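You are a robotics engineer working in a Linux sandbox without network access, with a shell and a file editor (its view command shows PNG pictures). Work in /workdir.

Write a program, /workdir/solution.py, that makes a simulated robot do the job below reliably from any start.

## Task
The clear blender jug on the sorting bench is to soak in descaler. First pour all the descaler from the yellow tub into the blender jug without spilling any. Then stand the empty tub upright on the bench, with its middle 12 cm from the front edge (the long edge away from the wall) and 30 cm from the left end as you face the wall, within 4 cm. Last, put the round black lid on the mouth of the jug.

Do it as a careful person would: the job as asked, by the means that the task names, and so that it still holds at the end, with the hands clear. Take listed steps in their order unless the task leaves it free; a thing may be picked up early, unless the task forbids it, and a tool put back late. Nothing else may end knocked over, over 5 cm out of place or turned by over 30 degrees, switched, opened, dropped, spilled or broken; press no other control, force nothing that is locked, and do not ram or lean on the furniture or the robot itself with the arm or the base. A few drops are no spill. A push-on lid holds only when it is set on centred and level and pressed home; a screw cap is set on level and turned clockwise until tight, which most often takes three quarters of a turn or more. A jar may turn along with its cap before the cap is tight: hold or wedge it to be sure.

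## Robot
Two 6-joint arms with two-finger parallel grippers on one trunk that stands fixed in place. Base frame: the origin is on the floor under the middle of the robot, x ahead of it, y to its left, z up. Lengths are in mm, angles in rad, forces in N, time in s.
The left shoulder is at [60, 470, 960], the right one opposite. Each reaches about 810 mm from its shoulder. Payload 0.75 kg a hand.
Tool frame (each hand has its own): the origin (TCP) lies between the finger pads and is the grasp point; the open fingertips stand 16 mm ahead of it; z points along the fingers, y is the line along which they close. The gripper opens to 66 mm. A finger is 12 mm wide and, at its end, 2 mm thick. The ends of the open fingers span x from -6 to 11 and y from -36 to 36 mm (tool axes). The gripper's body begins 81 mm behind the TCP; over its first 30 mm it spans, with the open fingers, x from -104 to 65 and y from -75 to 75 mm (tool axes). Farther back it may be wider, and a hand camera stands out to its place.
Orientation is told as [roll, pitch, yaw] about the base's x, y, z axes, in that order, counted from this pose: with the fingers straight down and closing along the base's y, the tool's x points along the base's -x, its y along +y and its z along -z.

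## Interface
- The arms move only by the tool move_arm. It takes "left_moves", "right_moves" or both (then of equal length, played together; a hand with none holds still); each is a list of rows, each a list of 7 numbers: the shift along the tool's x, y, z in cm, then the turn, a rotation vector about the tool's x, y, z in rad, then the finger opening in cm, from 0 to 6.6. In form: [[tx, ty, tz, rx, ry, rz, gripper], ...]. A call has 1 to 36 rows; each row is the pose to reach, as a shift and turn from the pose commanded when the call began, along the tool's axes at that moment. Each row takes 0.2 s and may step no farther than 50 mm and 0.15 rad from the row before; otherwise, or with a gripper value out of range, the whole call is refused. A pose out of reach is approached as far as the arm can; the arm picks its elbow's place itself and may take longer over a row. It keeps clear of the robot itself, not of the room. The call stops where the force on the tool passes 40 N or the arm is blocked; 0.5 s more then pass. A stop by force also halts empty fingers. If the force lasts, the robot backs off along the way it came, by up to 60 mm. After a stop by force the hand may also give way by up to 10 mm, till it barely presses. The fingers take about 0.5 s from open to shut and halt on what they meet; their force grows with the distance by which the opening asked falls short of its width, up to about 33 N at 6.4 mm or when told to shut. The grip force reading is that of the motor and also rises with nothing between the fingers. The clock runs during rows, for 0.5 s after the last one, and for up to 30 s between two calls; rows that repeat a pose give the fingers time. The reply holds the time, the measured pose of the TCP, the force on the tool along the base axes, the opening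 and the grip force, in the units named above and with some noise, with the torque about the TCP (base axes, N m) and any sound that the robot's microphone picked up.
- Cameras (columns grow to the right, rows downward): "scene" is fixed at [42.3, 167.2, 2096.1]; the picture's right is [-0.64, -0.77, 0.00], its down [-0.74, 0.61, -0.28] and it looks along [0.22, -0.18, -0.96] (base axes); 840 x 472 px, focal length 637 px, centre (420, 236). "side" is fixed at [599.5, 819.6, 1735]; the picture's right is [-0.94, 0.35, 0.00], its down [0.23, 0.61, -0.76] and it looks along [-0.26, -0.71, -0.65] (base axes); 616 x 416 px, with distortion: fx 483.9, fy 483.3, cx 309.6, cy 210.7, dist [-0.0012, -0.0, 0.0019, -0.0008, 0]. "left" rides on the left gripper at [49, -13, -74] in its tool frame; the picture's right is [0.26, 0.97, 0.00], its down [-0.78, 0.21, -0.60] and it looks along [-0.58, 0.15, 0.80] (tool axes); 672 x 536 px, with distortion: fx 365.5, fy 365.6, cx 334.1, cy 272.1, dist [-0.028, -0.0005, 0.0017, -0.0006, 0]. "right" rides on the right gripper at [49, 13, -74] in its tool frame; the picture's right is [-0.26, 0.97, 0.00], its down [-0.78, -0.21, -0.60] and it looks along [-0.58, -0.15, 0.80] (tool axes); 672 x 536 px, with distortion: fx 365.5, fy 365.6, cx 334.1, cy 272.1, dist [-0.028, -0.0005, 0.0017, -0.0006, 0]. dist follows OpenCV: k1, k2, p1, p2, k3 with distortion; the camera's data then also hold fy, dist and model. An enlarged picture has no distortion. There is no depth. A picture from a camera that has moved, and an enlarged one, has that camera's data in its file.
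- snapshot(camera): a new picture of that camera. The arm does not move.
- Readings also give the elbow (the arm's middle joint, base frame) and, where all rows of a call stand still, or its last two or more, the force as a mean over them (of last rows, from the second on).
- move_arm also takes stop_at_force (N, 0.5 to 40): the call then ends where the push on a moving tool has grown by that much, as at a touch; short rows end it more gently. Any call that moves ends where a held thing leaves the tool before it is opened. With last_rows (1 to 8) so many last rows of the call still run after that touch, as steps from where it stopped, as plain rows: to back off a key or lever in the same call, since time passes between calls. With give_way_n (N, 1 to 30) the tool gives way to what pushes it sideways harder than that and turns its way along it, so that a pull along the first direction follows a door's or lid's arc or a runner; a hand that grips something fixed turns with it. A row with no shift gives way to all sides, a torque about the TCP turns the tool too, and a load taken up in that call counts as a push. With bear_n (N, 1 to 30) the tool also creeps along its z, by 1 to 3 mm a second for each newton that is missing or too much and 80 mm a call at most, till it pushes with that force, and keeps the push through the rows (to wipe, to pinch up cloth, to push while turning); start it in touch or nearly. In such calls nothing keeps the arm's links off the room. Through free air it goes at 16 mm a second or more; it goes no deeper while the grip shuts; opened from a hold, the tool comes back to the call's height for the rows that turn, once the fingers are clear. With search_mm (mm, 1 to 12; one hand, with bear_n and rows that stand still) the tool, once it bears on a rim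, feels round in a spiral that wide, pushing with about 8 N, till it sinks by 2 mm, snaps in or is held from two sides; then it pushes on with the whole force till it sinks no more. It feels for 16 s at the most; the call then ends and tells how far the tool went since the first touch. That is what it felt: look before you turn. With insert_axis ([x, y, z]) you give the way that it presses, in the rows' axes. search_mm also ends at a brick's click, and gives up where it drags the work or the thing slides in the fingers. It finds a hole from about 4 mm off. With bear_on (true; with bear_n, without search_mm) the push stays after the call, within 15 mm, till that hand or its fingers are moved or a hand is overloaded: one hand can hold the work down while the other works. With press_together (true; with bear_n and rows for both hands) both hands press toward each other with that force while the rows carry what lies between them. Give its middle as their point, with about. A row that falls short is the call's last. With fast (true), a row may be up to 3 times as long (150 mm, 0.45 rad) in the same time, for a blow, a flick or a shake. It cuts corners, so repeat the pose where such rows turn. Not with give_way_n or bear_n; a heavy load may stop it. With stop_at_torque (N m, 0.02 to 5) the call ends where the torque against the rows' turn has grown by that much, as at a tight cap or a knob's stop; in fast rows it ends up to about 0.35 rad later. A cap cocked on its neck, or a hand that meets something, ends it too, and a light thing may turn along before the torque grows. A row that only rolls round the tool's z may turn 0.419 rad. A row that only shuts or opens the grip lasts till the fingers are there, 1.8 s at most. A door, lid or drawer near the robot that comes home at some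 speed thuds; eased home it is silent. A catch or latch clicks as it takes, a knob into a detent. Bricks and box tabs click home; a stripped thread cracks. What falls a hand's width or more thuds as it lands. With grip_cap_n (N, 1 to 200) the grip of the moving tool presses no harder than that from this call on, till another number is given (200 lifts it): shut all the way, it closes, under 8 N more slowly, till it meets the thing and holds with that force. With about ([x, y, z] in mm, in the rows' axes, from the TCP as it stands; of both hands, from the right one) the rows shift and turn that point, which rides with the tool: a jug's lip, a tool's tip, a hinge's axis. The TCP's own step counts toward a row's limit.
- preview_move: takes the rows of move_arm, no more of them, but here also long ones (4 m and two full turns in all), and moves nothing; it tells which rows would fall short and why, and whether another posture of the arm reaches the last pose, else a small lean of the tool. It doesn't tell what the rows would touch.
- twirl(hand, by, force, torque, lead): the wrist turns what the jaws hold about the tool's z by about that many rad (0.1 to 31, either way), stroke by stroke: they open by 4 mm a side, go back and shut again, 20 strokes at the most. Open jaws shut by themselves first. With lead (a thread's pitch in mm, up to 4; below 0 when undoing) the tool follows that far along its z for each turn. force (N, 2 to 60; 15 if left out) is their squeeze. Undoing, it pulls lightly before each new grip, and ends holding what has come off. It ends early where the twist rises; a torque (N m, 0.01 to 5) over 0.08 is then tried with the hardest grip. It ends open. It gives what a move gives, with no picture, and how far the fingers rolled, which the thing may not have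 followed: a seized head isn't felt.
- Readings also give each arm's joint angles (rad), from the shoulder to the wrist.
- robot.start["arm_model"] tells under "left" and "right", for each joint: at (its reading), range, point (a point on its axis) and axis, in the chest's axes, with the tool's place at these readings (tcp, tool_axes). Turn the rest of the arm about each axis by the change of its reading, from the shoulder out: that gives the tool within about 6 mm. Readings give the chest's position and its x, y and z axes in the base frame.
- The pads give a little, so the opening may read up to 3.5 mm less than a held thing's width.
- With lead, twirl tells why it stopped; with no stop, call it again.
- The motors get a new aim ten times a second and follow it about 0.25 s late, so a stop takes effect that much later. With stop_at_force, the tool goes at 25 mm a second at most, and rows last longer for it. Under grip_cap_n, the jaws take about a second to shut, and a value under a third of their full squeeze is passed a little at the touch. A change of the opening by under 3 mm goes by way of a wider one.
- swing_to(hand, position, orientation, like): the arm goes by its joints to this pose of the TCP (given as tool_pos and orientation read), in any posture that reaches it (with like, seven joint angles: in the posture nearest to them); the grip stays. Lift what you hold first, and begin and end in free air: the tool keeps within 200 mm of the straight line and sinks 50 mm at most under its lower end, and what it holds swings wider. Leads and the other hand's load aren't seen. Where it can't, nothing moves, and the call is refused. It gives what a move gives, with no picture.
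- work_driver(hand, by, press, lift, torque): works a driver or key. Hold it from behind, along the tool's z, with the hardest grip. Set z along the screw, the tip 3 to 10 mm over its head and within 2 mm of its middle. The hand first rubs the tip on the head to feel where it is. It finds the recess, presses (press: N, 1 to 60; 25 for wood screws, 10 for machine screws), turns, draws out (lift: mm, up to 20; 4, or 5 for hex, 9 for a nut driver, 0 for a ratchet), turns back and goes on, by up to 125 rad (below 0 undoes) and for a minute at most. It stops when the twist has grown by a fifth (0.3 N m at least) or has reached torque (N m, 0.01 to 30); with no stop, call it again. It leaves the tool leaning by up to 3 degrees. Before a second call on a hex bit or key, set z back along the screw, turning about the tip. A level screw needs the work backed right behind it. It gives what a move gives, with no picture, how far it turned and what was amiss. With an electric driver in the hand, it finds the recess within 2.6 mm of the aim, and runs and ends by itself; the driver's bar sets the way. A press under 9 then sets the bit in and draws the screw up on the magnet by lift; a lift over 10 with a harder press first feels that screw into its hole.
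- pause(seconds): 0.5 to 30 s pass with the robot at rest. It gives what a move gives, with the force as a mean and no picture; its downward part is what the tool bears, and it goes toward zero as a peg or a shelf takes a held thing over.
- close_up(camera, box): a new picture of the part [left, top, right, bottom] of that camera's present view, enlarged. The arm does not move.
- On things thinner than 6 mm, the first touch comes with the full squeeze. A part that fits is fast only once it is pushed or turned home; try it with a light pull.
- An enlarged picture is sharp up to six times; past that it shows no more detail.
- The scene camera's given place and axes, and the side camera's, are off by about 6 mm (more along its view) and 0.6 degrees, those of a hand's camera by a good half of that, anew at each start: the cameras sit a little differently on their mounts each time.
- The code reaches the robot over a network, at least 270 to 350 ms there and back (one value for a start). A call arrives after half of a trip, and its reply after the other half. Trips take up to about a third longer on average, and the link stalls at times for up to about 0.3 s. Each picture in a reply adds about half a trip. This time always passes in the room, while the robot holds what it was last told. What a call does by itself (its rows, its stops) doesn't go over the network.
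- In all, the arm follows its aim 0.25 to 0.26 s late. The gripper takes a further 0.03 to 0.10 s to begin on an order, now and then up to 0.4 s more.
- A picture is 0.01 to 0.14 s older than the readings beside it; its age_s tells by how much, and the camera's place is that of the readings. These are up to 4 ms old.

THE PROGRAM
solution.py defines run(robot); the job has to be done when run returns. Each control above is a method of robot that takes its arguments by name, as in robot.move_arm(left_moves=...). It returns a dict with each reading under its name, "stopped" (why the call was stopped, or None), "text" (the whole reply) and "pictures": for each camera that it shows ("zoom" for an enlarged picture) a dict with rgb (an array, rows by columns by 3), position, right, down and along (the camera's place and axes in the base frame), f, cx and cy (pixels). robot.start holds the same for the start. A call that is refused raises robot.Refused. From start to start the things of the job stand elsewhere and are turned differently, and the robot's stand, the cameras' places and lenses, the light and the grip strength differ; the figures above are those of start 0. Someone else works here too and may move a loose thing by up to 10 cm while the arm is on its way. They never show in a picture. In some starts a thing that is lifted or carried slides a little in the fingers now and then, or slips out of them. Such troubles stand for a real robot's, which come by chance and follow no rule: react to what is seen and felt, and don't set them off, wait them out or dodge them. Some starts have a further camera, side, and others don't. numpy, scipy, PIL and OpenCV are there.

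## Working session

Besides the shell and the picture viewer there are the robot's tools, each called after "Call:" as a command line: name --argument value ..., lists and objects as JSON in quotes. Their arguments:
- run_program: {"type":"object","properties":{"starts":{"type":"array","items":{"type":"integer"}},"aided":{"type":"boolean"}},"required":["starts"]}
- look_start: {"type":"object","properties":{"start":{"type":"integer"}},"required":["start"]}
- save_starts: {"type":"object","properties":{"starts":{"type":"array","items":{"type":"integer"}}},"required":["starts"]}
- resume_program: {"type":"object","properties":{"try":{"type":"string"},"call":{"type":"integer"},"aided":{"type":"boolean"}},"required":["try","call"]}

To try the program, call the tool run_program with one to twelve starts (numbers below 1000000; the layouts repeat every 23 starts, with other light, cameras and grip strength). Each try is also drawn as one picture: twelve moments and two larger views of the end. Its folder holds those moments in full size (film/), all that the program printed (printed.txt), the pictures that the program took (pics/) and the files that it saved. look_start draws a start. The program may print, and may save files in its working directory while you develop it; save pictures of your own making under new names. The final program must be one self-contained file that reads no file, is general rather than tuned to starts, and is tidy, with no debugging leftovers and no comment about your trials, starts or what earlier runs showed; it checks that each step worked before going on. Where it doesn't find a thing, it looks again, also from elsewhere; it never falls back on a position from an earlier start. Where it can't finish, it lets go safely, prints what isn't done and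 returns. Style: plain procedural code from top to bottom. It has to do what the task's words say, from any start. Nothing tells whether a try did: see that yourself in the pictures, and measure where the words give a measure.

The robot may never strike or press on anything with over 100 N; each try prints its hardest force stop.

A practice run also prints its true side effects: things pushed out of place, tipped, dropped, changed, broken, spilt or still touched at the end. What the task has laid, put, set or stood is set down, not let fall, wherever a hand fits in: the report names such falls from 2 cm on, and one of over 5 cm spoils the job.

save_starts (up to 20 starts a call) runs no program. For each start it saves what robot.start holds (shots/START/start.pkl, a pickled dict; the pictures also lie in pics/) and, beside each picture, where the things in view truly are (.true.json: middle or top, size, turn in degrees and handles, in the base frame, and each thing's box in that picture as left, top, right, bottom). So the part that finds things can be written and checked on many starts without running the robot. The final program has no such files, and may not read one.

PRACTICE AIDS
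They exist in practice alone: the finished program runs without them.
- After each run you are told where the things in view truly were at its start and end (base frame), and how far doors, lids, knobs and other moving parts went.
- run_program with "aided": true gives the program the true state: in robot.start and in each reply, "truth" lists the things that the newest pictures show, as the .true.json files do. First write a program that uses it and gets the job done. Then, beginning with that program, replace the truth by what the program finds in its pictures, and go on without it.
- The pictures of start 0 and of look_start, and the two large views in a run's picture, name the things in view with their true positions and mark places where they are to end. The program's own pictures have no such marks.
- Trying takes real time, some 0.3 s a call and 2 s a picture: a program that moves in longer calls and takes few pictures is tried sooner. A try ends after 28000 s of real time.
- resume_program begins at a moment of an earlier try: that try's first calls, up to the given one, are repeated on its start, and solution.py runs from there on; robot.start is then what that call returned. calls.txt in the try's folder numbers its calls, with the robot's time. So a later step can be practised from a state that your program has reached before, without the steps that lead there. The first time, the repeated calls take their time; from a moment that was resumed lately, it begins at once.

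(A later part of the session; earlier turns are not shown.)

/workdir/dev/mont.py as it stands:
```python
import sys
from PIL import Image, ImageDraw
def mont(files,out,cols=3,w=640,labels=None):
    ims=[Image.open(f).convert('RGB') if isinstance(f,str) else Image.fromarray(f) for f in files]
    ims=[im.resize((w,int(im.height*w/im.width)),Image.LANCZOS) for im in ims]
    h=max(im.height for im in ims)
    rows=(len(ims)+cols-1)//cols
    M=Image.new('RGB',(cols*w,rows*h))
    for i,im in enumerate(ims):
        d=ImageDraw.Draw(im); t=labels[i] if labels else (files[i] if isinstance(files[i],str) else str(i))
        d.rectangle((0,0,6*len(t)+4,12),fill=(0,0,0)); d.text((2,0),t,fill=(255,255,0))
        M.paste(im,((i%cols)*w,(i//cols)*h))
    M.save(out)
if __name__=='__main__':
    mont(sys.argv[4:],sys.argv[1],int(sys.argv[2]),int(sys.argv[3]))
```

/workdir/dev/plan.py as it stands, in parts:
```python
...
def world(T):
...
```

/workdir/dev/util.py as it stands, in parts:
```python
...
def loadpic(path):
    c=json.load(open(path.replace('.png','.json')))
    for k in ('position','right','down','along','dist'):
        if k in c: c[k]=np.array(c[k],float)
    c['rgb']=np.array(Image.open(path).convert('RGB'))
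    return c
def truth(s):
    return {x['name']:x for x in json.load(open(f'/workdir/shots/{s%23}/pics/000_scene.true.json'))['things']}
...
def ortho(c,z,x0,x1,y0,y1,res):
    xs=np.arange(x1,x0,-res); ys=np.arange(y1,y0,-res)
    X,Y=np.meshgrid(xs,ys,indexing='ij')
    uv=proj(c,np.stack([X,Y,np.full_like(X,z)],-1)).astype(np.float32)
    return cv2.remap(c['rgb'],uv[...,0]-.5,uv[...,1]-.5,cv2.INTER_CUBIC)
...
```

View /workdir/out/m1.png

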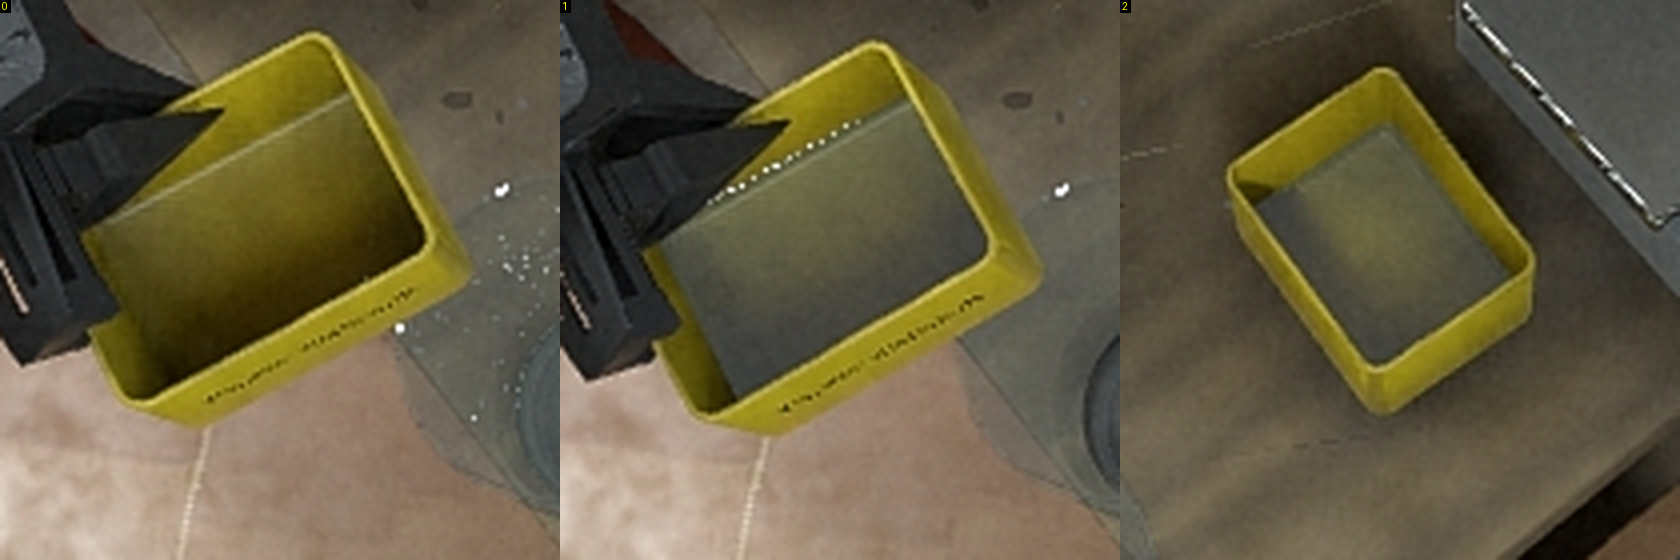

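```bash
cd /workdir; python3 - <<'E'
import sys; sys.path.insert(0,'dev')
from util import *; from mont import mont; from plan import world
J=[];L=[]
for s in range(40):
    c=loadpic(f'shots/{s}/pics/000_scene.png');W=world(truth(s))
    j=W['jug'][0];l=W['lid'][0]
    J.append(ortho(c,890,j[0]-170,j[0]+170,j[1]-170,j[1]+170,1.5));L.append(ortho(c,880,l[0]-130,l[0]+130,l[1]-130,l[1]+130,1.5))
mont(J,'out/m1.png',8,230);mont(L,'out/m2.png',10,170)
E
```

```text
(no output)
```

View /workdir/out/m1.png

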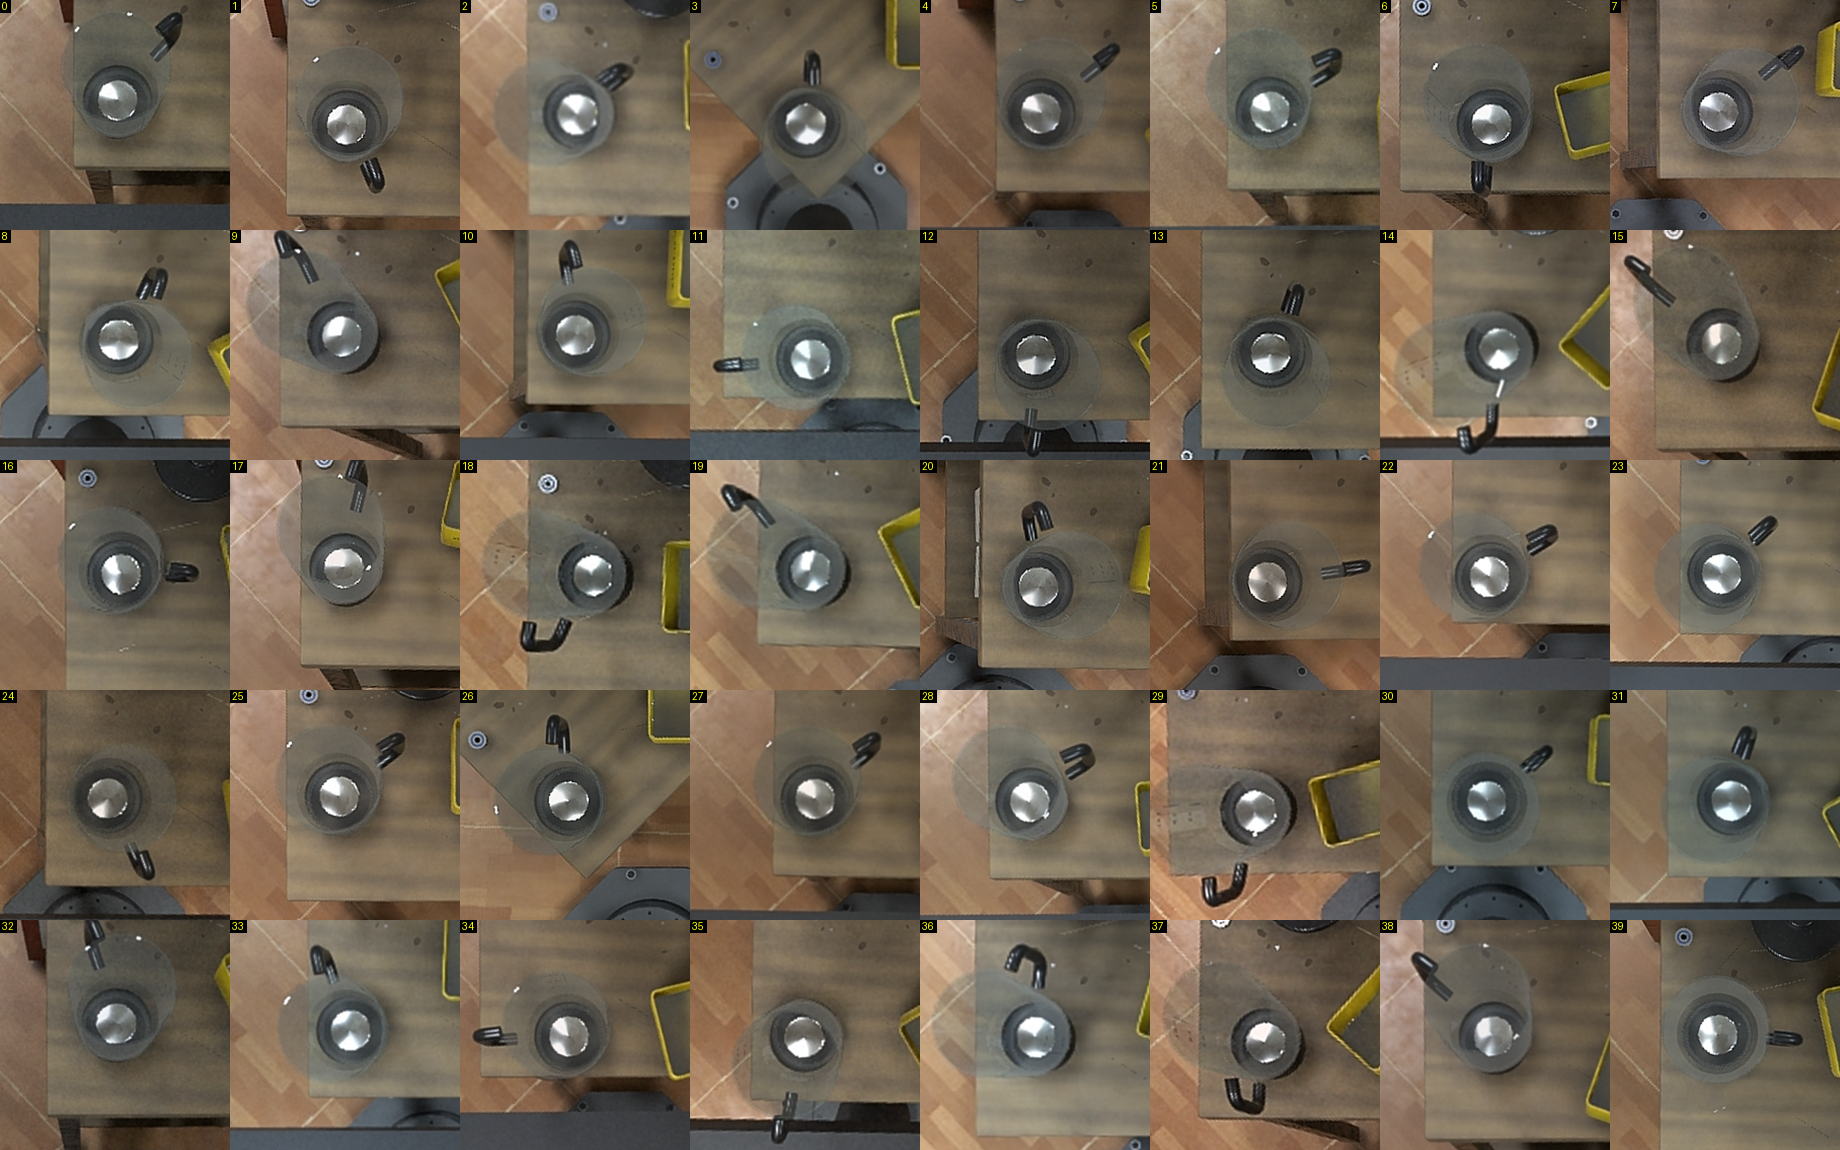

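View /workdir/out/m2.png

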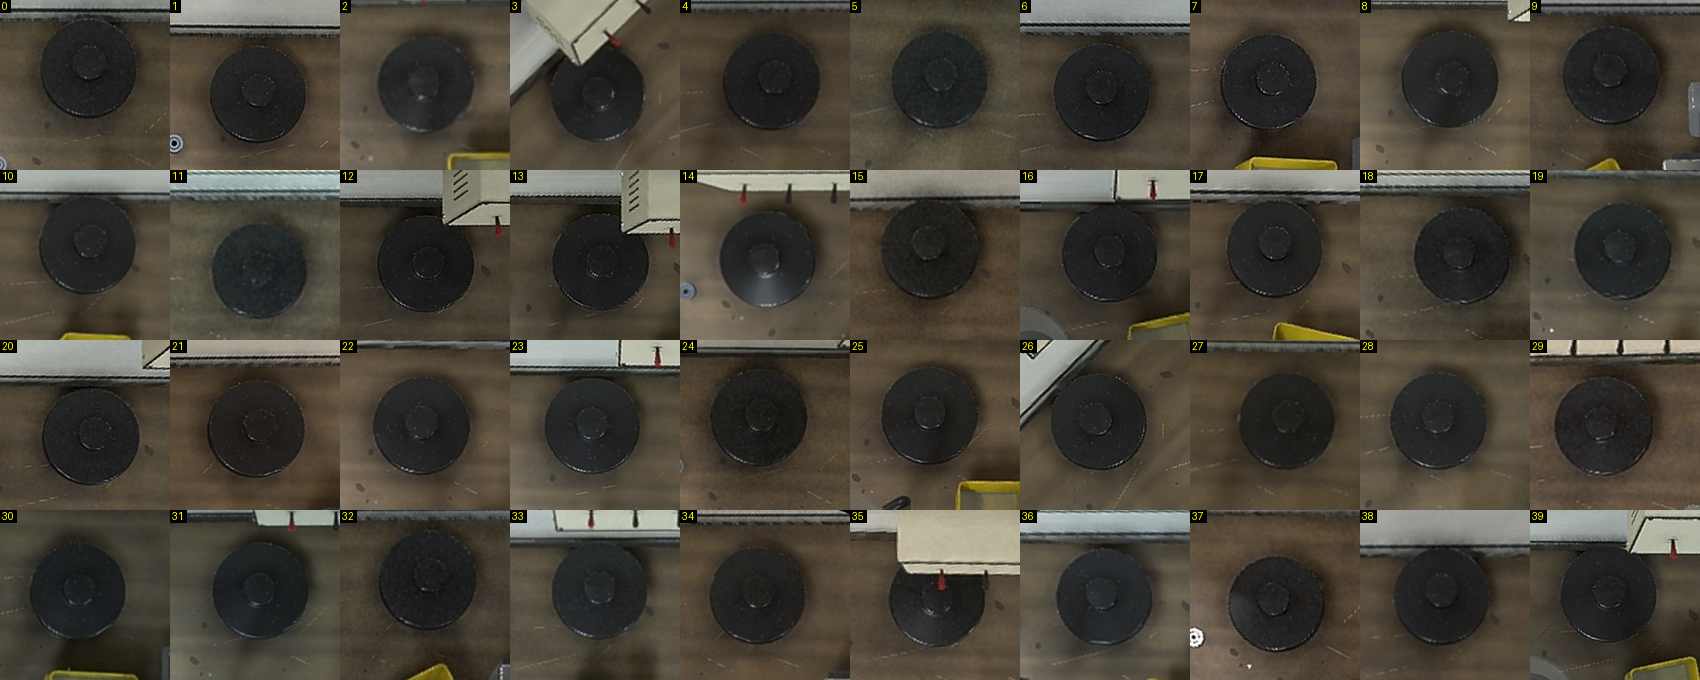

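```bash
mkdir -p /workdir/src; cd /workdir; cat > src/a_geom.py <<'E'
"""Pour the descaler from the yellow tub into the blender jug, stand the tub on its spot, put the lid on the jug.

Lengths are in mm and angles in rad. A pose is a pair (position, rotation matrix); a thing's own frame has its
origin in the middle of its underside. The bench's frame has x toward the wall and y to the left.
"""
import cv2
import numpy as np
from scipy import ndimage
from scipy.spatial.transform import Rotation

UP = np.array([0., 0., 1.])
HANDS = ('left', 'right')

BENCH_Z = 860.
BENCH_HALF = np.array([250., 370.])
TUB_SPOT = np.array([-BENCH_HALF[0] + 120, BENCH_HALF[1] - 300, 0.])
BOARD_BOX = ((155, -195, 280), (260, 175, 530))
SCALE_BOXES = (((-140, -130, 0), (100, 130, 105)), ((100, -95, 160), (140, 95, 260)), ((100, -20, 0), (140, 20, 160)))
TUB_HALF, TUB_HEIGHT, TUB_CORNER, TUB_WALL = np.array([65., 50.]), 80., 9., 2.7
JUG_RADIUS, JUG_HEIGHT, JUG_CONE = 70., 205., (28.5, 32.)
JUG_HANDLE = np.array([[80, 0, 182], [95, 0, 180], [107, 0, 165], [106, 0, 135], [104, 0, 105], [90, 0, 87], [75, 0, 80.]])
LID_RADIUS, LID_HEIGHT, LID_SKIRT, KNOB_RADIUS = 74., 39., 12., 25.

SHOULDER = {'left': np.array([60., 470., 960.]), 'right': np.array([60., -470., 960.])}
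JOINT_SIGN = {'left': np.array([-1, 1, 1, -1, 1, -1.]), 'right': np.ones(6)}
JOINT_LOW = np.array([-2.96, -1.81, 0.035, -2.96, 0.1, -2.96])
JOINT_HIGH = np.array([2.96, 1.22, 2.5, 2.96, 2.19, 2.96])
UPPER_ARM, FOREARM, HAND_LENGTH = np.array([60., 0., 300.]), 300., 200.
WIDE, AJAR, SHUT = 66., 40., 0.


class Trouble(Exception):
    """A step did not work out."""


# ---------------------------------------------------------------- geometry

def turn(axis, angle):
    """Rotation matrices about the x (0), y (1) or z (2) axis."""
    angle = np.asarray(angle, float)
    i, j = (axis + 1) % 3, (axis + 2) % 3
    R = np.zeros(angle.shape + (3, 3))
    R[..., axis, axis] = 1
    R[..., i, i] = R[..., j, j] = np.cos(angle)
    R[..., j, i] = np.sin(angle)
    R[..., i, j] = -np.sin(angle)
    return R


def rotation(vectors):
    vectors = np.asarray(vectors, float)
    return Rotation.from_rotvec(vectors.reshape(-1, 3)).as_matrix().reshape(vectors.shape + (3,))


def unit(v):
    return v / (np.linalg.norm(v, axis=-1, keepdims=True) + 1e-12)


def compose(a, b):
    """The pose b, given in the frame of pose a, in the frame that a is given in."""
    return a[0] + np.einsum('...ij,...j->...i', a[1], b[0]), a[1] @ b[1]


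def inverse(pose):
    R = np.swapaxes(pose[1], -1, -2)
    return -np.einsum('...ij,...j->...i', R, pose[0]), R


def place(pose, points):
    """Points of a pose's frame in the outer frame."""
    return pose[0][..., None, :] + points @ np.swapaxes(pose[1], -1, -2)


def shifted(pose, by):
    return pose[0] + by, pose[1]


def on_bench(xy, yaw=0.):
    return np.array([xy[0], xy[1], BENCH_Z]), turn(2, yaw)


def tilt_of(R):
    return np.arccos(np.clip(R[..., 2, 2], -1, 1))


def levelling(R, keep=0.):
    """The rotation that brings the z axis of R back to within the angle keep of upright."""
    return rotation(unit(np.cross(R[..., 2], UP)) * np.maximum(tilt_of(R) - keep, 0)[..., None])


def box_corners(low, high):
    return np.array([[x, y, z] for x in (low[0], high[0]) for y in (low[1], high[1]) for z in (low[2], high[2])], float)


def ring(half_x, half_y, corner, step=2.5):
    """Points along a level rectangle with rounded corners, and their outward normals."""
    a = np.linspace(0, np.pi / 2, 25)
    arcs = [np.c_[sx * (half_x - corner) + corner * np.cos(a + k * np.pi / 2),
                  sy * (half_y - corner) + corner * np.sin(a + k * np.pi / 2)]
            for k, (sx, sy) in enumerate(((1, 1), (-1, 1), (-1, -1), (1, -1)))]
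    line = np.concatenate(arcs + [arcs[0][:1]])
    length = np.r_[0, np.cumsum(np.linalg.norm(np.diff(line, axis=0), axis=1))]
    s = np.linspace(0, length[-1], int(length[-1] / step), endpoint=False)
    points = np.c_[np.interp(s, length, line[:, 0]), np.interp(s, length, line[:, 1]), 0 * s]
    return points, np.cross(unit(np.roll(points, -1, 0) - np.roll(points, 1, 0)), UP)


# ---------------------------------------------------------------- the arms' kinematics and shape

def forward(hand, q):
    """The tool's pose, the elbow and the wrist at the joint angles q."""
    waist = turn(2, q[..., 0])
    fore = waist @ turn(1, q[..., 1] + q[..., 2])
    elbow = SHOULDER[hand] + waist @ turn(1, q[..., 1]) @ UPPER_ARM
    wrist = elbow + FOREARM * fore[..., 2]
    R = fore @ turn(2, q[..., 3]) @ turn(1, q[..., 4]) @ turn(2, q[..., 5])
    return (wrist + HAND_LENGTH * R[..., 2], R), elbow, wrist


def solve(hand, pose):
    """Joint angles for a tool pose, and the slack: rad to the nearest joint limit or dm to the end of the reach."""
    w = pose[0] - HAND_LENGTH * pose[1][..., 2] - SHOULDER[hand]
    out, reach = np.hypot(w[..., 0], w[..., 1]), np.linalg.norm(w, axis=-1)
    upper, crank = np.linalg.norm(UPPER_ARM), np.arctan2(UPPER_ARM[0], UPPER_ARM[2])
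    bend = np.arccos(np.clip((reach ** 2 - upper ** 2 - FOREARM ** 2) / (2 * upper * FOREARM), -1, 1))
    q0 = np.arctan2(w[..., 1], w[..., 0])
    q1 = np.arctan2(out, w[..., 2]) - np.arctan2(FOREARM * np.sin(bend), upper + FOREARM * np.cos(bend)) - crank
    M = np.swapaxes(turn(2, q0) @ turn(1, q1 + bend + crank), -1, -2) @ pose[1]
    q = np.stack([q0, q1, bend + crank, np.arctan2(M[..., 1, 2], M[..., 0, 2]), tilt_of(M),
                  np.arctan2(M[..., 2, 1], -M[..., 2, 0])], -1)
    return q, np.minimum(np.minimum(q - JOINT_LOW, JOINT_HIGH - q).min(-1), (upper + FOREARM - 3 - reach) / 100)


def finger_balls(opening):
    """Balls (x, y, z, radius) round the fingers, in the tool's frame."""
    shape = ((2, 2, 9, 7), (2, 4, -10, 9), (2, 9, -35, 14), (4, 14, -60, 19))
    return np.array([[x, side * (opening / 2 + y), z, r] for side in (-1, 1) for x, y, z, r in shape], float)


def hand_balls(hand, opening):
    rail = [[x, y, -88, 18] for x in (-14, 10) for y in (-60, -30, 0, 30, 60)]
    body = [[-88, 0, -105, 32], [-48, 0, -112, 22], [0, 0, -120, 34], [0, 0, -160, 34], [0, 0, -200, 34]]
    camera = [[49, 13 if hand == 'right' else -13, -74, 16]]
    return np.concatenate([rail, body, camera, finger_balls(opening)])


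def arm_balls(hand, q, tool_balls):
    """Centres and radii of balls round the arm and round the given balls of the tool's frame."""
    tool, elbow, wrist = forward(hand, q)
    fore = wrist[..., None, :] + np.linspace(.125, 1, 8)[:, None] * (elbow - wrist)[..., None, :]
    upper = SHOULDER[hand] + np.linspace(.2, .8, 4)[:, None] * (elbow - SHOULDER[hand])[..., None, :]
    radii = np.r_[tool_balls[:, 3], 42, 50, [30] * 5, 45, [38] * 4]
    return np.concatenate([place(tool, tool_balls[:, :3]), fore, upper], -2), radii

E
cat > src/b_see.py <<'E'

# ---------------------------------------------------------------- pictures

def project(pic, points):
    d = points - np.array(pic['position'])
    depth = np.maximum(d @ pic['along'], 1e-3)
    x, y = d @ pic['right'] / depth, d @ pic['down'] / depth
    if pic.get('dist') is not None:
        k1, k2, p1, p2, k3 = pic['dist']
        r2 = np.minimum(x * x + y * y, 4)
        gain = 1 + k1 * r2 + k2 * r2 ** 2 + k3 * r2 ** 3
        x, y = x * gain + 2 * p1 * x * y + p2 * (r2 + 2 * x * x), y * gain + p1 * (r2 + 2 * y * y) + 2 * p2 * x * y
    return np.stack([pic['cx'] + pic['f'] * x, pic['cy'] + pic.get('fy', pic['f']) * y], -1)


def sample(image, uv):
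    """The image's values at the pixel places uv; not a number outside it."""
    if image.ndim == 3:
        return np.stack([sample(image[..., k], uv) for k in range(image.shape[2])], -1)
    return ndimage.map_coordinates(image, [uv[..., 1] - .5, uv[..., 0] - .5], order=1, cval=np.nan)


def smooth(pic, sigma=.7):
    return cv2.GaussianBlur(pic['rgb'].astype(np.float32), (0, 0), sigma)


def yellowness(rgb):
    low, high = np.minimum(rgb[..., 0], rgb[..., 1]), np.maximum(rgb[..., 0], rgb[..., 1])
    return (2 * low - high - rgb[..., 2]) / (low + 12)


def tones(rgb):
    """Log brightness, redness and lack of blue: the last two hardly change with light and shade."""
    log = np.log(rgb + 5)
    return np.stack([log.mean(-1), log[..., 0] - log[..., 1], log[..., 1] - log[..., 2]], -1)


def hidden(pic, points, balls):
    """Which points lie behind one of the balls (centres, radii)."""
    ray, to_ball = points - np.array(pic['position']), balls[0] - np.array(pic['position'])
    along, square = unit(ray) @ to_ball.T, (to_ball ** 2).sum(1)
    ahead = (along > 0) & (along < np.linalg.norm(ray, axis=-1)[..., None]) & (square > balls[1] ** 2)
    return (ahead & (square - along ** 2 < balls[1] ** 2)).any(-1)


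def silhouette(pic, pose, boxes, shape, to_pixels):
    """A mask of the boxes as they fall on the bench's plane, seen from the camera."""
    eye, mask = np.array(pic['position']), np.zeros(shape, np.uint8)
    for box in boxes:
        ray = place(pose, box_corners(*box)) - eye
        corners = to_pixels(eye + ray * (BENCH_Z - eye[2]) / ray[:, 2:])
        cv2.fillConvexPoly(mask, cv2.convexHull(np.round(corners).astype(np.int32)), 1)
    return mask > 0


# ---------------------------------------------------------------- fitting a thing's outline to a picture

def prism_outline(eye, edge, bottom, top, rounding=0.):
    """Outline points of an upright prism seen from eye, with the direction that leads out of the outline."""
    points, out = edge
    facing = np.sum((eye - points) * out, 1) > 0
    upper, lower = facing != (eye[2] > top), facing != (eye[2] < bottom)
    X = [points[upper] + top * UP, points[lower] + bottom * UP]
    along = [np.cross(UP, out[upper]), np.cross(UP, out[lower])]
    away = [out[upper] + UP, out[lower] - UP]
    heights = np.arange(bottom + 2, top - 1, 2.5)[:, None]
    for i in np.nonzero(facing != np.roll(facing, 1))[0]:
        X.append((points[i] + points[i - 1]) / 2 + heights * UP)
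        along.append(UP + 0 * heights)
        away.append(out[i] + 0 * heights)
    X, along, away = np.concatenate(X), np.concatenate(along), np.concatenate(away)
    normal = unit(np.cross(along, X - eye))
    normal *= np.sign(np.sum(normal * away, 1))[:, None]
    return X + rounding * normal, normal


def tub_outline(eye):
    """The outside of the tub and, from above, the inner edge of its near walls."""
    X, normal = prism_outline(eye, ring(*TUB_HALF, TUB_CORNER), 0, TUB_HEIGHT)
    points, out = ring(*(TUB_HALF - TUB_WALL), TUB_CORNER - TUB_WALL)
    points = points + TUB_HEIGHT * UP
    near = (np.sum((eye - points) * out, 1) > 0) & (eye[2] > TUB_HEIGHT)
    return np.r_[X, points[near]], np.r_[normal, unit(np.cross(points - eye, np.cross(UP, out)))[near]]


def lid_outline(eye):
    """The rounded edges of the lid's flange and of its knob."""
    flange = prism_outline(eye, ring(*[LID_RADIUS - 4] * 3), 16, 19.5, 4)
    knob = prism_outline(eye, ring(*[KNOB_RADIUS - 4] * 3), 32.5, LID_HEIGHT - 4, 4)
    return np.r_[flange[0], knob[0]], np.r_[flange[1], knob[1]]


def rim_outline(eye):
    """The part of the jug's rim that is not seen against the jug's own wall."""
    points, out = ring(*[JUG_RADIUS] * 3)
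    points = points + JUG_HEIGHT * UP
    clear = np.sum(unit(eye - points) * out, 1) < .05
    return points[clear], out[clear]


def cone_outline(eye):
    points, out = ring(*[JUG_CONE[0]] * 3)
    return points + JUG_CONE[1] * UP, out


def yellow_step(inside, outside):
    """How much a change of colour looks like the edge of the tub."""
    drop = yellowness(inside) - yellowness(outside)
    return np.where(yellowness(inside) > .3, np.minimum(drop, .6), 0) * 4


def dark_step(inside, outside):
    """How much a change of colour looks like the edge of a black thing."""
    change = tones(outside) - tones(inside)
    light = np.maximum(change[..., 0], -.5 * change[..., 0])
    return (1.5 * light + 3 * np.hypot(change[..., 1], change[..., 2])) * (yellowness(inside) < .3)


def glass_step(inside, outside):
    """How much a change of colour looks like the edge of greyish glass."""
    change = tones(outside) - tones(inside)
    return 12 * (change[..., 1] + change[..., 2])


def steel_step(inside, outside):
    return 2 * (tones(inside) - tones(outside))[..., 0]


def outline_in_view(pic, pose, outline, balls):
    """The outline's points that the picture can show: in the thing's frame, in pixels, and their normals there."""
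    X, normal = outline(pose[1].T @ (pic['position'] - pose[0]))
    uv = project(pic, place(pose, X))
    across = project(pic, place(pose, X + .1 * normal)) - uv
    size = np.array(pic['rgb'].shape[1::-1])
    shown = (uv > 6).all(1) & (uv < size - 6).all(1) & ~hidden(pic, place(pose, X), balls)
    return X[shown], uv[shown], unit(across[shown])


def moved(pose, pivot, change):
    """The pose shifted by change[:3] and turned by change[3:] about its point pivot."""
    R = rotation(change[..., 3:]) @ pose[1]
    return pose[0] + change[..., :3] + pose[1] @ pivot - R @ pivot, R


def fit(pic, pose, outline, step, balls, shift, lean):
    """Fit an outline to the picture's edges, near a pose that is known to about shift (mm) and lean (rad).

    Returns the pose and the share of the visible outline that lies on an edge of the right kind.
    """
    spread = np.r_[np.broadcast_to(shift, 3), np.broadcast_to(lean, 3)].astype(float)
    X, uv, across = outline_in_view(pic, pose, outline, balls)
    if len(X) < 15:
        return pose, 0.
    pivot = X.mean(0)
    pixel = np.linalg.norm(place(pose, X) - pic['position'], axis=1).mean() / pic['f']
    rgb, rng = smooth(pic), np.random.default_rng(0)

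    # A random search, narrowing round the best tries, brings the outline close to the edges.
    change, scatter = np.zeros(6), np.diag(spread ** 2)
    for gap in np.maximum(spread[:2].max() * np.array([.4, .3, .2, .12, .08]) / pixel, 2):
        X, uv, across = outline_in_view(pic, moved(pose, pivot, change), outline, balls)
        if len(X) < 15:
            return pose, 0.
        X, across = X[::1 + len(X) // 80], across[::1 + len(X) // 80]
        tries = rng.multivariate_normal(change, scatter, 1000)
        uv = project(pic, place(moved(pose, pivot, tries), X))
        blurred = smooth(pic, gap / 2)
        score = np.tanh(np.nan_to_num(step(sample(blurred, uv - gap * across), sample(blurred, uv + gap * across))))
        best = tries[np.argsort(.003 * ((tries / spread) ** 2).sum(1) - score.mean(1))[:25]]
        change, scatter = best[:8].mean(0), np.cov(best.T) + np.diag((.04 * spread) ** 2)

    # Least squares on the nearest edges then settles it.
    for window in (max(3 / pixel, 3), max(1.5 / pixel, 3), 3):
        X, uv, across = outline_in_view(pic, moved(pose, pivot, change), outline, balls)
        if len(X) < 15:
            return pose, 0.
        offsets = np.arange(-window - 2, window + 2.1, .25)
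        colours = sample(rgb, uv[:, None] + offsets[:, None] * across[:, None])
        strength = np.nan_to_num(step(colours[:, :-16], colours[:, 16:]))
        slope = np.nan_to_num(np.linalg.norm(colours[:, 4:-12] - colours[:, 12:-4], axis=-1))
        edge = (np.maximum(strength, 0) * slope).argmax(1)
        found = strength[np.arange(len(X)), edge] > .3
        target = uv + offsets[8 + edge][:, None] * across
        width = max(1.5, window / 2, .5 / pixel)
        for _ in range(4):
            nudged = moved(pose, pivot, change + np.r_[np.zeros((1, 6)), 1e-4 * np.eye(6)])
            miss = np.sum((project(pic, place(nudged, X)) - target) * across, -1)
            jacobian = (miss[1:] - miss[0]) / 1e-4
            weighted = jacobian * found / (1 + (miss[0] / width) ** 2) ** 2 / (2 * width) ** 2
            change = change - np.linalg.solve(weighted @ jacobian.T + np.diag(spread ** -2),
                                              weighted @ miss[0] + change / spread ** 2)
    return moved(pose, pivot, change), float(np.mean(found & (np.abs(miss[0]) < max(2, 1 / pixel))))


# ---------------------------------------------------------------- finding things in the scene camera's picture

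def plan_view(pic, frame, half, cell):
    """The picture laid on a level plane: its colours, and where each cell lies. Rows run along the frame's x."""
    x, y = np.meshgrid(np.arange(-half[0], half[0] + 1, cell), np.arange(-half[1], half[1] + 1, cell), indexing='ij')
    points = frame[0] + np.stack([x, y, 0 * x], -1) @ frame[1].T
    return sample(smooth(pic), project(pic, points)), points


def disc_mean(values, inner, outer, cell):
    """The mean of the known values in a ring round each cell; not a number where few are known."""
    r = np.hypot(*np.mgrid[-outer:outer + 1:cell, -outer:outer + 1:cell])
    kernel = ((r >= inner) & (r <= outer)).astype(np.float64)
    total, count = (cv2.filter2D(v, -1, kernel / kernel.sum(), borderType=cv2.BORDER_CONSTANT)
                    for v in (np.nan_to_num(values).astype(np.float64), np.isfinite(values).astype(np.float64)))
    return np.where(count > .3, total / np.maximum(count, .3), np.nan)


def best_cell(score, least):
    score = np.nan_to_num(score, nan=-np.inf)
    return np.unravel_index(score.argmax(), score.shape) if score.max() > least else None


def find_tub(pic):
    """The upright tub's rough pose: the yellow patch that best matches its outline."""
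    frame, half, cell = on_bench((550, 0)), (450, 700), 4
    rgb, points = plan_view(pic, frame, half, cell)
    yellow = np.nan_to_num(yellowness(rgb))
    labels, count = ndimage.label(cv2.dilate((yellow > max(.25, .55 * np.sort(yellow, None)[-100])).astype(np.uint8), None))
    eye, box = np.array(pic['position']), (np.r_[2 - TUB_HALF, 0], np.r_[TUB_HALF - 2, TUB_HEIGHT])
    best, tub = .6, None
    for label in np.nonzero(np.bincount(labels.ravel())[1:] > 100)[0] + 1:
        patch = np.zeros(labels.shape, np.uint8)
        cv2.fillConvexPoly(patch, cv2.convexHull(np.argwhere(labels == label)[:, ::-1].astype(np.int32)), 1)
        patch = cv2.erode(patch, None) > 0
        ray = points[patch].mean(0) - eye
        middle = eye + ray * (BENCH_Z + .55 * TUB_HEIGHT - eye[2]) / ray[2]
        for yaw in np.radians(np.arange(0, 180, 4)):
            pose = on_bench(middle, yaw)
            mask = silhouette(pic, pose, [box], patch.shape, lambda p: ((p - points[0, 0]) / cell)[:, 1::-1])
            overlap = (mask & patch).sum() / (mask | patch).sum()
            if overlap > best:
                best, tub = overlap, pose
    return tub


def wood_tone(pic, near):
    """The bench's tones, from the warm-coloured surroundings of a point on it."""
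    rgb, points = plan_view(pic, on_bench(near), (170, 170), 4)
    tone = tones(rgb)[(np.linalg.norm(points - near, axis=-1) > 90) & (yellowness(rgb) < .3)]
    warmth = tone[:, 1] + tone[:, 2]
    low, high = np.percentile(warmth, [35, 75])
    return np.median(tone[(warmth >= low) & (warmth <= high)], 0)


def woodness(rgb, wood):
    off = (tones(rgb) - wood) / [1., .06, .14]
    return np.exp(-(off ** 2).sum(-1) / 2)


def find_bench(pic, wood, balls):
    """The bench top's pose: the rectangle of its size that holds the most wood colour."""
    def search(frame, slack, cell, yaws):
        best = -np.inf, None
        for yaw in yaws:
            turned = frame[0], frame[1] @ turn(2, yaw)
            rgb, points = plan_view(pic, turned, BENCH_HALF + slack, cell)
            value = np.where(hidden(pic, points, balls), 0, np.nan_to_num(woodness(rgb, wood) - .3))
            size = np.round(2 * BENCH_HALF / cell).astype(int)
            total = cv2.integral(value)
            total = (total[size[0]:, size[1]:] - total[:-size[0], size[1]:]
                     - total[size[0]:, :-size[1]] + total[:-size[0], :-size[1]])
            i, j = np.unravel_index(total.argmax(), total.shape)
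            if total[i, j] > best[0]:
                best = total[i, j], (points[i:i + size[0], j:j + size[1]].mean((0, 1)), turned[1])
        return best[1], best[0] * cell ** 2 / (4 * BENCH_HALF.prod())

    bench, _ = search(on_bench((550, 0)), 450, 20, np.radians(np.arange(-80, 81, 4)))
    bench, share = search(bench, 40, 5, np.radians(np.arange(-4, 4.1, .5)))
    return bench if share > .1 else None


def bench_view(pic, bench, height, balls):
    """A plan view over the bench at a height, with what the arms and the breaker board hide marked as unknown."""
    rgb, points = plan_view(pic, shifted(bench, height * UP), BENCH_HALF, 4)
    eye = np.array(pic['position'])
    grow = (BENCH_Z + height - eye[2]) / (BENCH_Z - eye[2])
    board = silhouette(pic, bench, [BOARD_BOX], rgb.shape[:2],
                       lambda p: ((eye + (p - eye) * grow - points[0, 0]) @ bench[1] / 4)[:, 1::-1])
    rgb[board | hidden(pic, points, balls)] = np.nan
    return rgb, points


def find_jug(pic, bench, balls):
    """The jug's rough place: its bright steel cone shows in a dark ring."""
    rgb, points = bench_view(pic, bench, JUG_CONE[1], balls)
    light = tones(rgb)[..., 0]
    around = disc_mean(light, 34, 48, 4)
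    uneven = np.sqrt(np.maximum(disc_mean(light ** 2, 34, 48, 4) - around ** 2, 0))
    cell = best_cell(np.minimum(disc_mean(light, 0, 16, 4), disc_mean(light, 16, 24, 4)) - around - uneven, .25)
    return None if cell is None else on_bench(points[cell])


def handle_yaw(pic, jug):
    """The way the jug's black handle points."""
    yaws, light = np.radians(np.arange(0, 360, 3)), tones(smooth(pic))[..., 0]
    beside = [sample(light, project(pic, place((jug[0], turn(2, yaws + by)), JUG_HANDLE))) for by in (0, -.25, .25)]
    return yaws[np.nan_to_num(np.minimum(beside[1], beside[2]) - beside[0] * 1.3).mean(1).argmax()]


def find_lid(pic, bench, wood, balls, scale=None):
    """The lid's rough place: a dark, colourless disc with wood round it."""
    rgb, points = bench_view(pic, bench, 20, balls)
    off = tones(rgb) - wood
    black = np.clip(-(off[..., 1] + off[..., 2]) / (.5 * wood[1:].sum()), 0, 1) * np.clip(-off[..., 0] / .4, 0, 1)
    inside = np.minimum(disc_mean(black, 0, 40, 4), disc_mean(black, 40, 68, 4))
    cell = best_cell(inside - disc_mean(black, 80, 100, 4), .35)
    return None if cell is None else on_bench(points[cell])


def find_scale(pic, bench, wood, balls, things):
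    """The scale's pose: its outline covers the part of the bench where neither wood nor another thing shows."""
    rgb, points = bench_view(pic, bench, 0, balls)
    value = np.nan_to_num(.5 - np.minimum(2 * woodness(rgb, wood), 1))
    for thing in things:
        value[np.linalg.norm(points - thing[0], axis=-1) < 90] = 0
    poses = [compose(bench, (np.array([x, y, 0.]), np.eye(3))) for x in range(-180, 111, 6) for y in range(-300, 301, 6)]
    totals = [value[silhouette(pic, pose, SCALE_BOXES, value.shape,
                               lambda p: ((p - points[0, 0]) @ bench[1] / 4)[:, 1::-1])].sum() for pose in poses]
    return poses[np.argmax(totals)] if max(totals) > 500 else None

E
cat > dev/build.py <<'E'
import glob
open('/workdir/dev/main.py','w').write(''.join(open(f).read() for f in sorted(glob.glob('/workdir/src/*.py'))).rstrip()+'\n')
E
cat > dev/t1.py <<'E'
import sys,time,pickle; sys.path.insert(0,'dev')
from main import *
from util import truth
import plan
np.set_printoptions(precision=1,suppress=True,linewidth=200)
def yaw(R): return np.arctan2(R[1,0],R[0,0])
def dy(a,b,per): return round(float((np.degrees(a-b)+per/2)%per-per/2),1)
for s in map(int,sys.argv[1:]) if sys.argv[1:] else range(40):
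    st=pickle.load(open(f'shots/{s}/start.pkl','rb')); pic=st['pictures']['scene']; W=plan.world(truth(s))
    B=[arm_balls(h,np.delete(st[h+'_joint angles'],2)*JOINT_SIGN[h],hand_balls(h,66)) for h in HANDS]
    balls=np.concatenate([b[0] for b in B]),np.concatenate([b[1] for b in B])+15
    t=time.time()
    tub0=find_tub(pic); tub,qt=fit(pic,tub0,tub_outline,yellow_step,balls,(6,6,1),(.01,.01,.08)); wood=wood_tone(pic,tub[0]); bench=find_bench(pic,wood,balls)
    jug=find_jug(pic,bench,balls); jug,qj=fit(pic,jug,cone_outline,steel_step,balls,(4,4,.1),1e-3); jy=handle_yaw(pic,jug)
    lid=find_lid(pic,bench,wood,balls); lid,ql=fit(pic,lid,lid_outline,dark_step,balls,(6,6,1),.01); scale=find_scale(pic,bench,wood,balls,[tub,jug,lid])
    e=(tub[0]-W['tub'][0])[:2]
    f=lambda p,k:(p[0]-W[k][0])[:2]-e
    print(s,e,'tub',f(tub0,'tub'),dy(yaw(tub[1]),W['tub'][1],180),round(qt,2),'bench',f(bench,'bench'),dy(yaw(bench[1]),W['bench'][1],360),'jug',f(jug,'jug'),dy(jy,W['jug'][1],360),round(qj,2),'lid',f(lid,'lid'),round(ql,2),'scale',f(scale,'scale'),round(time.time()-t,1))
E
python3 dev/build.py; python3 dev/t1.py
```

```text
Traceback (most recent call last):
  File "/workdir/dev/t1.py", line 18, in <module>
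    print(s,e,'tub',f(tub0,'tub'),dy(yaw(tub[1]),W['tub'][1],180),round(qt,2),'bench',f(bench,'bench'),dy(yaw(bench[1]),W['bench'][1],360),'jug',f(jug,'jug'),dy(jy,W['jug'][1],360),round(qj,2),'lid',f(lid,'lid'),round(ql,2),'scale',f(scale,'scale'),round(time.time()-t,1))
                                                                                                                                                                                                                                        ~^^^^^^^^^^^^^^^
  File "/workdir/dev/t1.py", line 17, in <lambda>
    f=lambda p,k:(p[0]-W[k][0])[:2]-e
                  ~^^^
TypeError: 'NoneType' object is not subscriptable
```

```bash
cd /workdir; cat > dev/t2.py <<'E'
import sys,time,pickle; sys.path.insert(0,'dev')
from main import *
from mont import mont
ims=[]
for s in (0,1,2,3,5,11,14,21):
    st=pickle.load(open(f'shots/{s}/start.pkl','rb')); pic=st['pictures']['scene']
    if s==0: print({k:(type(v).__name__) for k,v in st['pictures']['left'].items()},list(pic))
    B=[arm_balls(h,np.delete(st[h+'_joint angles'],2)*JOINT_SIGN[h],hand_balls(h,66)) for h in HANDS]
    balls=np.concatenate([b[0] for b in B]),np.concatenate([b[1] for b in B])+15
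    tub=find_tub(pic); wood=wood_tone(pic,tub[0]); bench=find_bench(pic,wood,balls); print(wood,bench[0])
    rgb,p=bench_view(pic,bench,0,balls)
    ims+=[np.nan_to_num(rgb)[::-1,::-1].astype(np.uint8),np.repeat((np.nan_to_num(woodness(rgb,wood),nan=.5)*255).astype(np.uint8)[::-1,::-1,None],3,2)]
mont(ims,'out/m1.png',4,440)
E
python3 dev/t2.py
```

```text
{'position': 'ndarray', 'right': 'ndarray', 'down': 'ndarray', 'along': 'ndarray', 'f': 'float', 'cx': 'float', 'cy': 'float', 'fy': 'float', 'dist': 'ndarray', 'model': 'str', 'age_s': 'float', 'rgb': 'ndarray'} ['position', 'right', 'down', 'along', 'f', 'cx', 'cy', 'age_s', 'rgb']
[4.3767815  0.09745026 0.2285862 ] [502.83428374 107.82000707 860.        ]
[4.4298463  0.14311504 0.23985696] [466.13967942  23.07172692 860.        ]
[4.668186   0.08962083 0.17694545] [ 532.56535382 -267.47789808  860.        ]
[4.445267   0.11933517 0.23370624] [694.44158777 -30.77895937 860.        ]
[4.462319   0.06630039 0.21564293] [493.25844374  52.32406363 860.        ]
[4.647893   0.00637841 0.13335824] [ 457.5 -172.5  860. ]
[4.552099   0.08479929 0.16758728] [ 477.56287231 -122.3028162   860.        ]
[4.381764   0.18770027 0.28069162] [ 524.99255372 -185.66639957  860.        ]
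```

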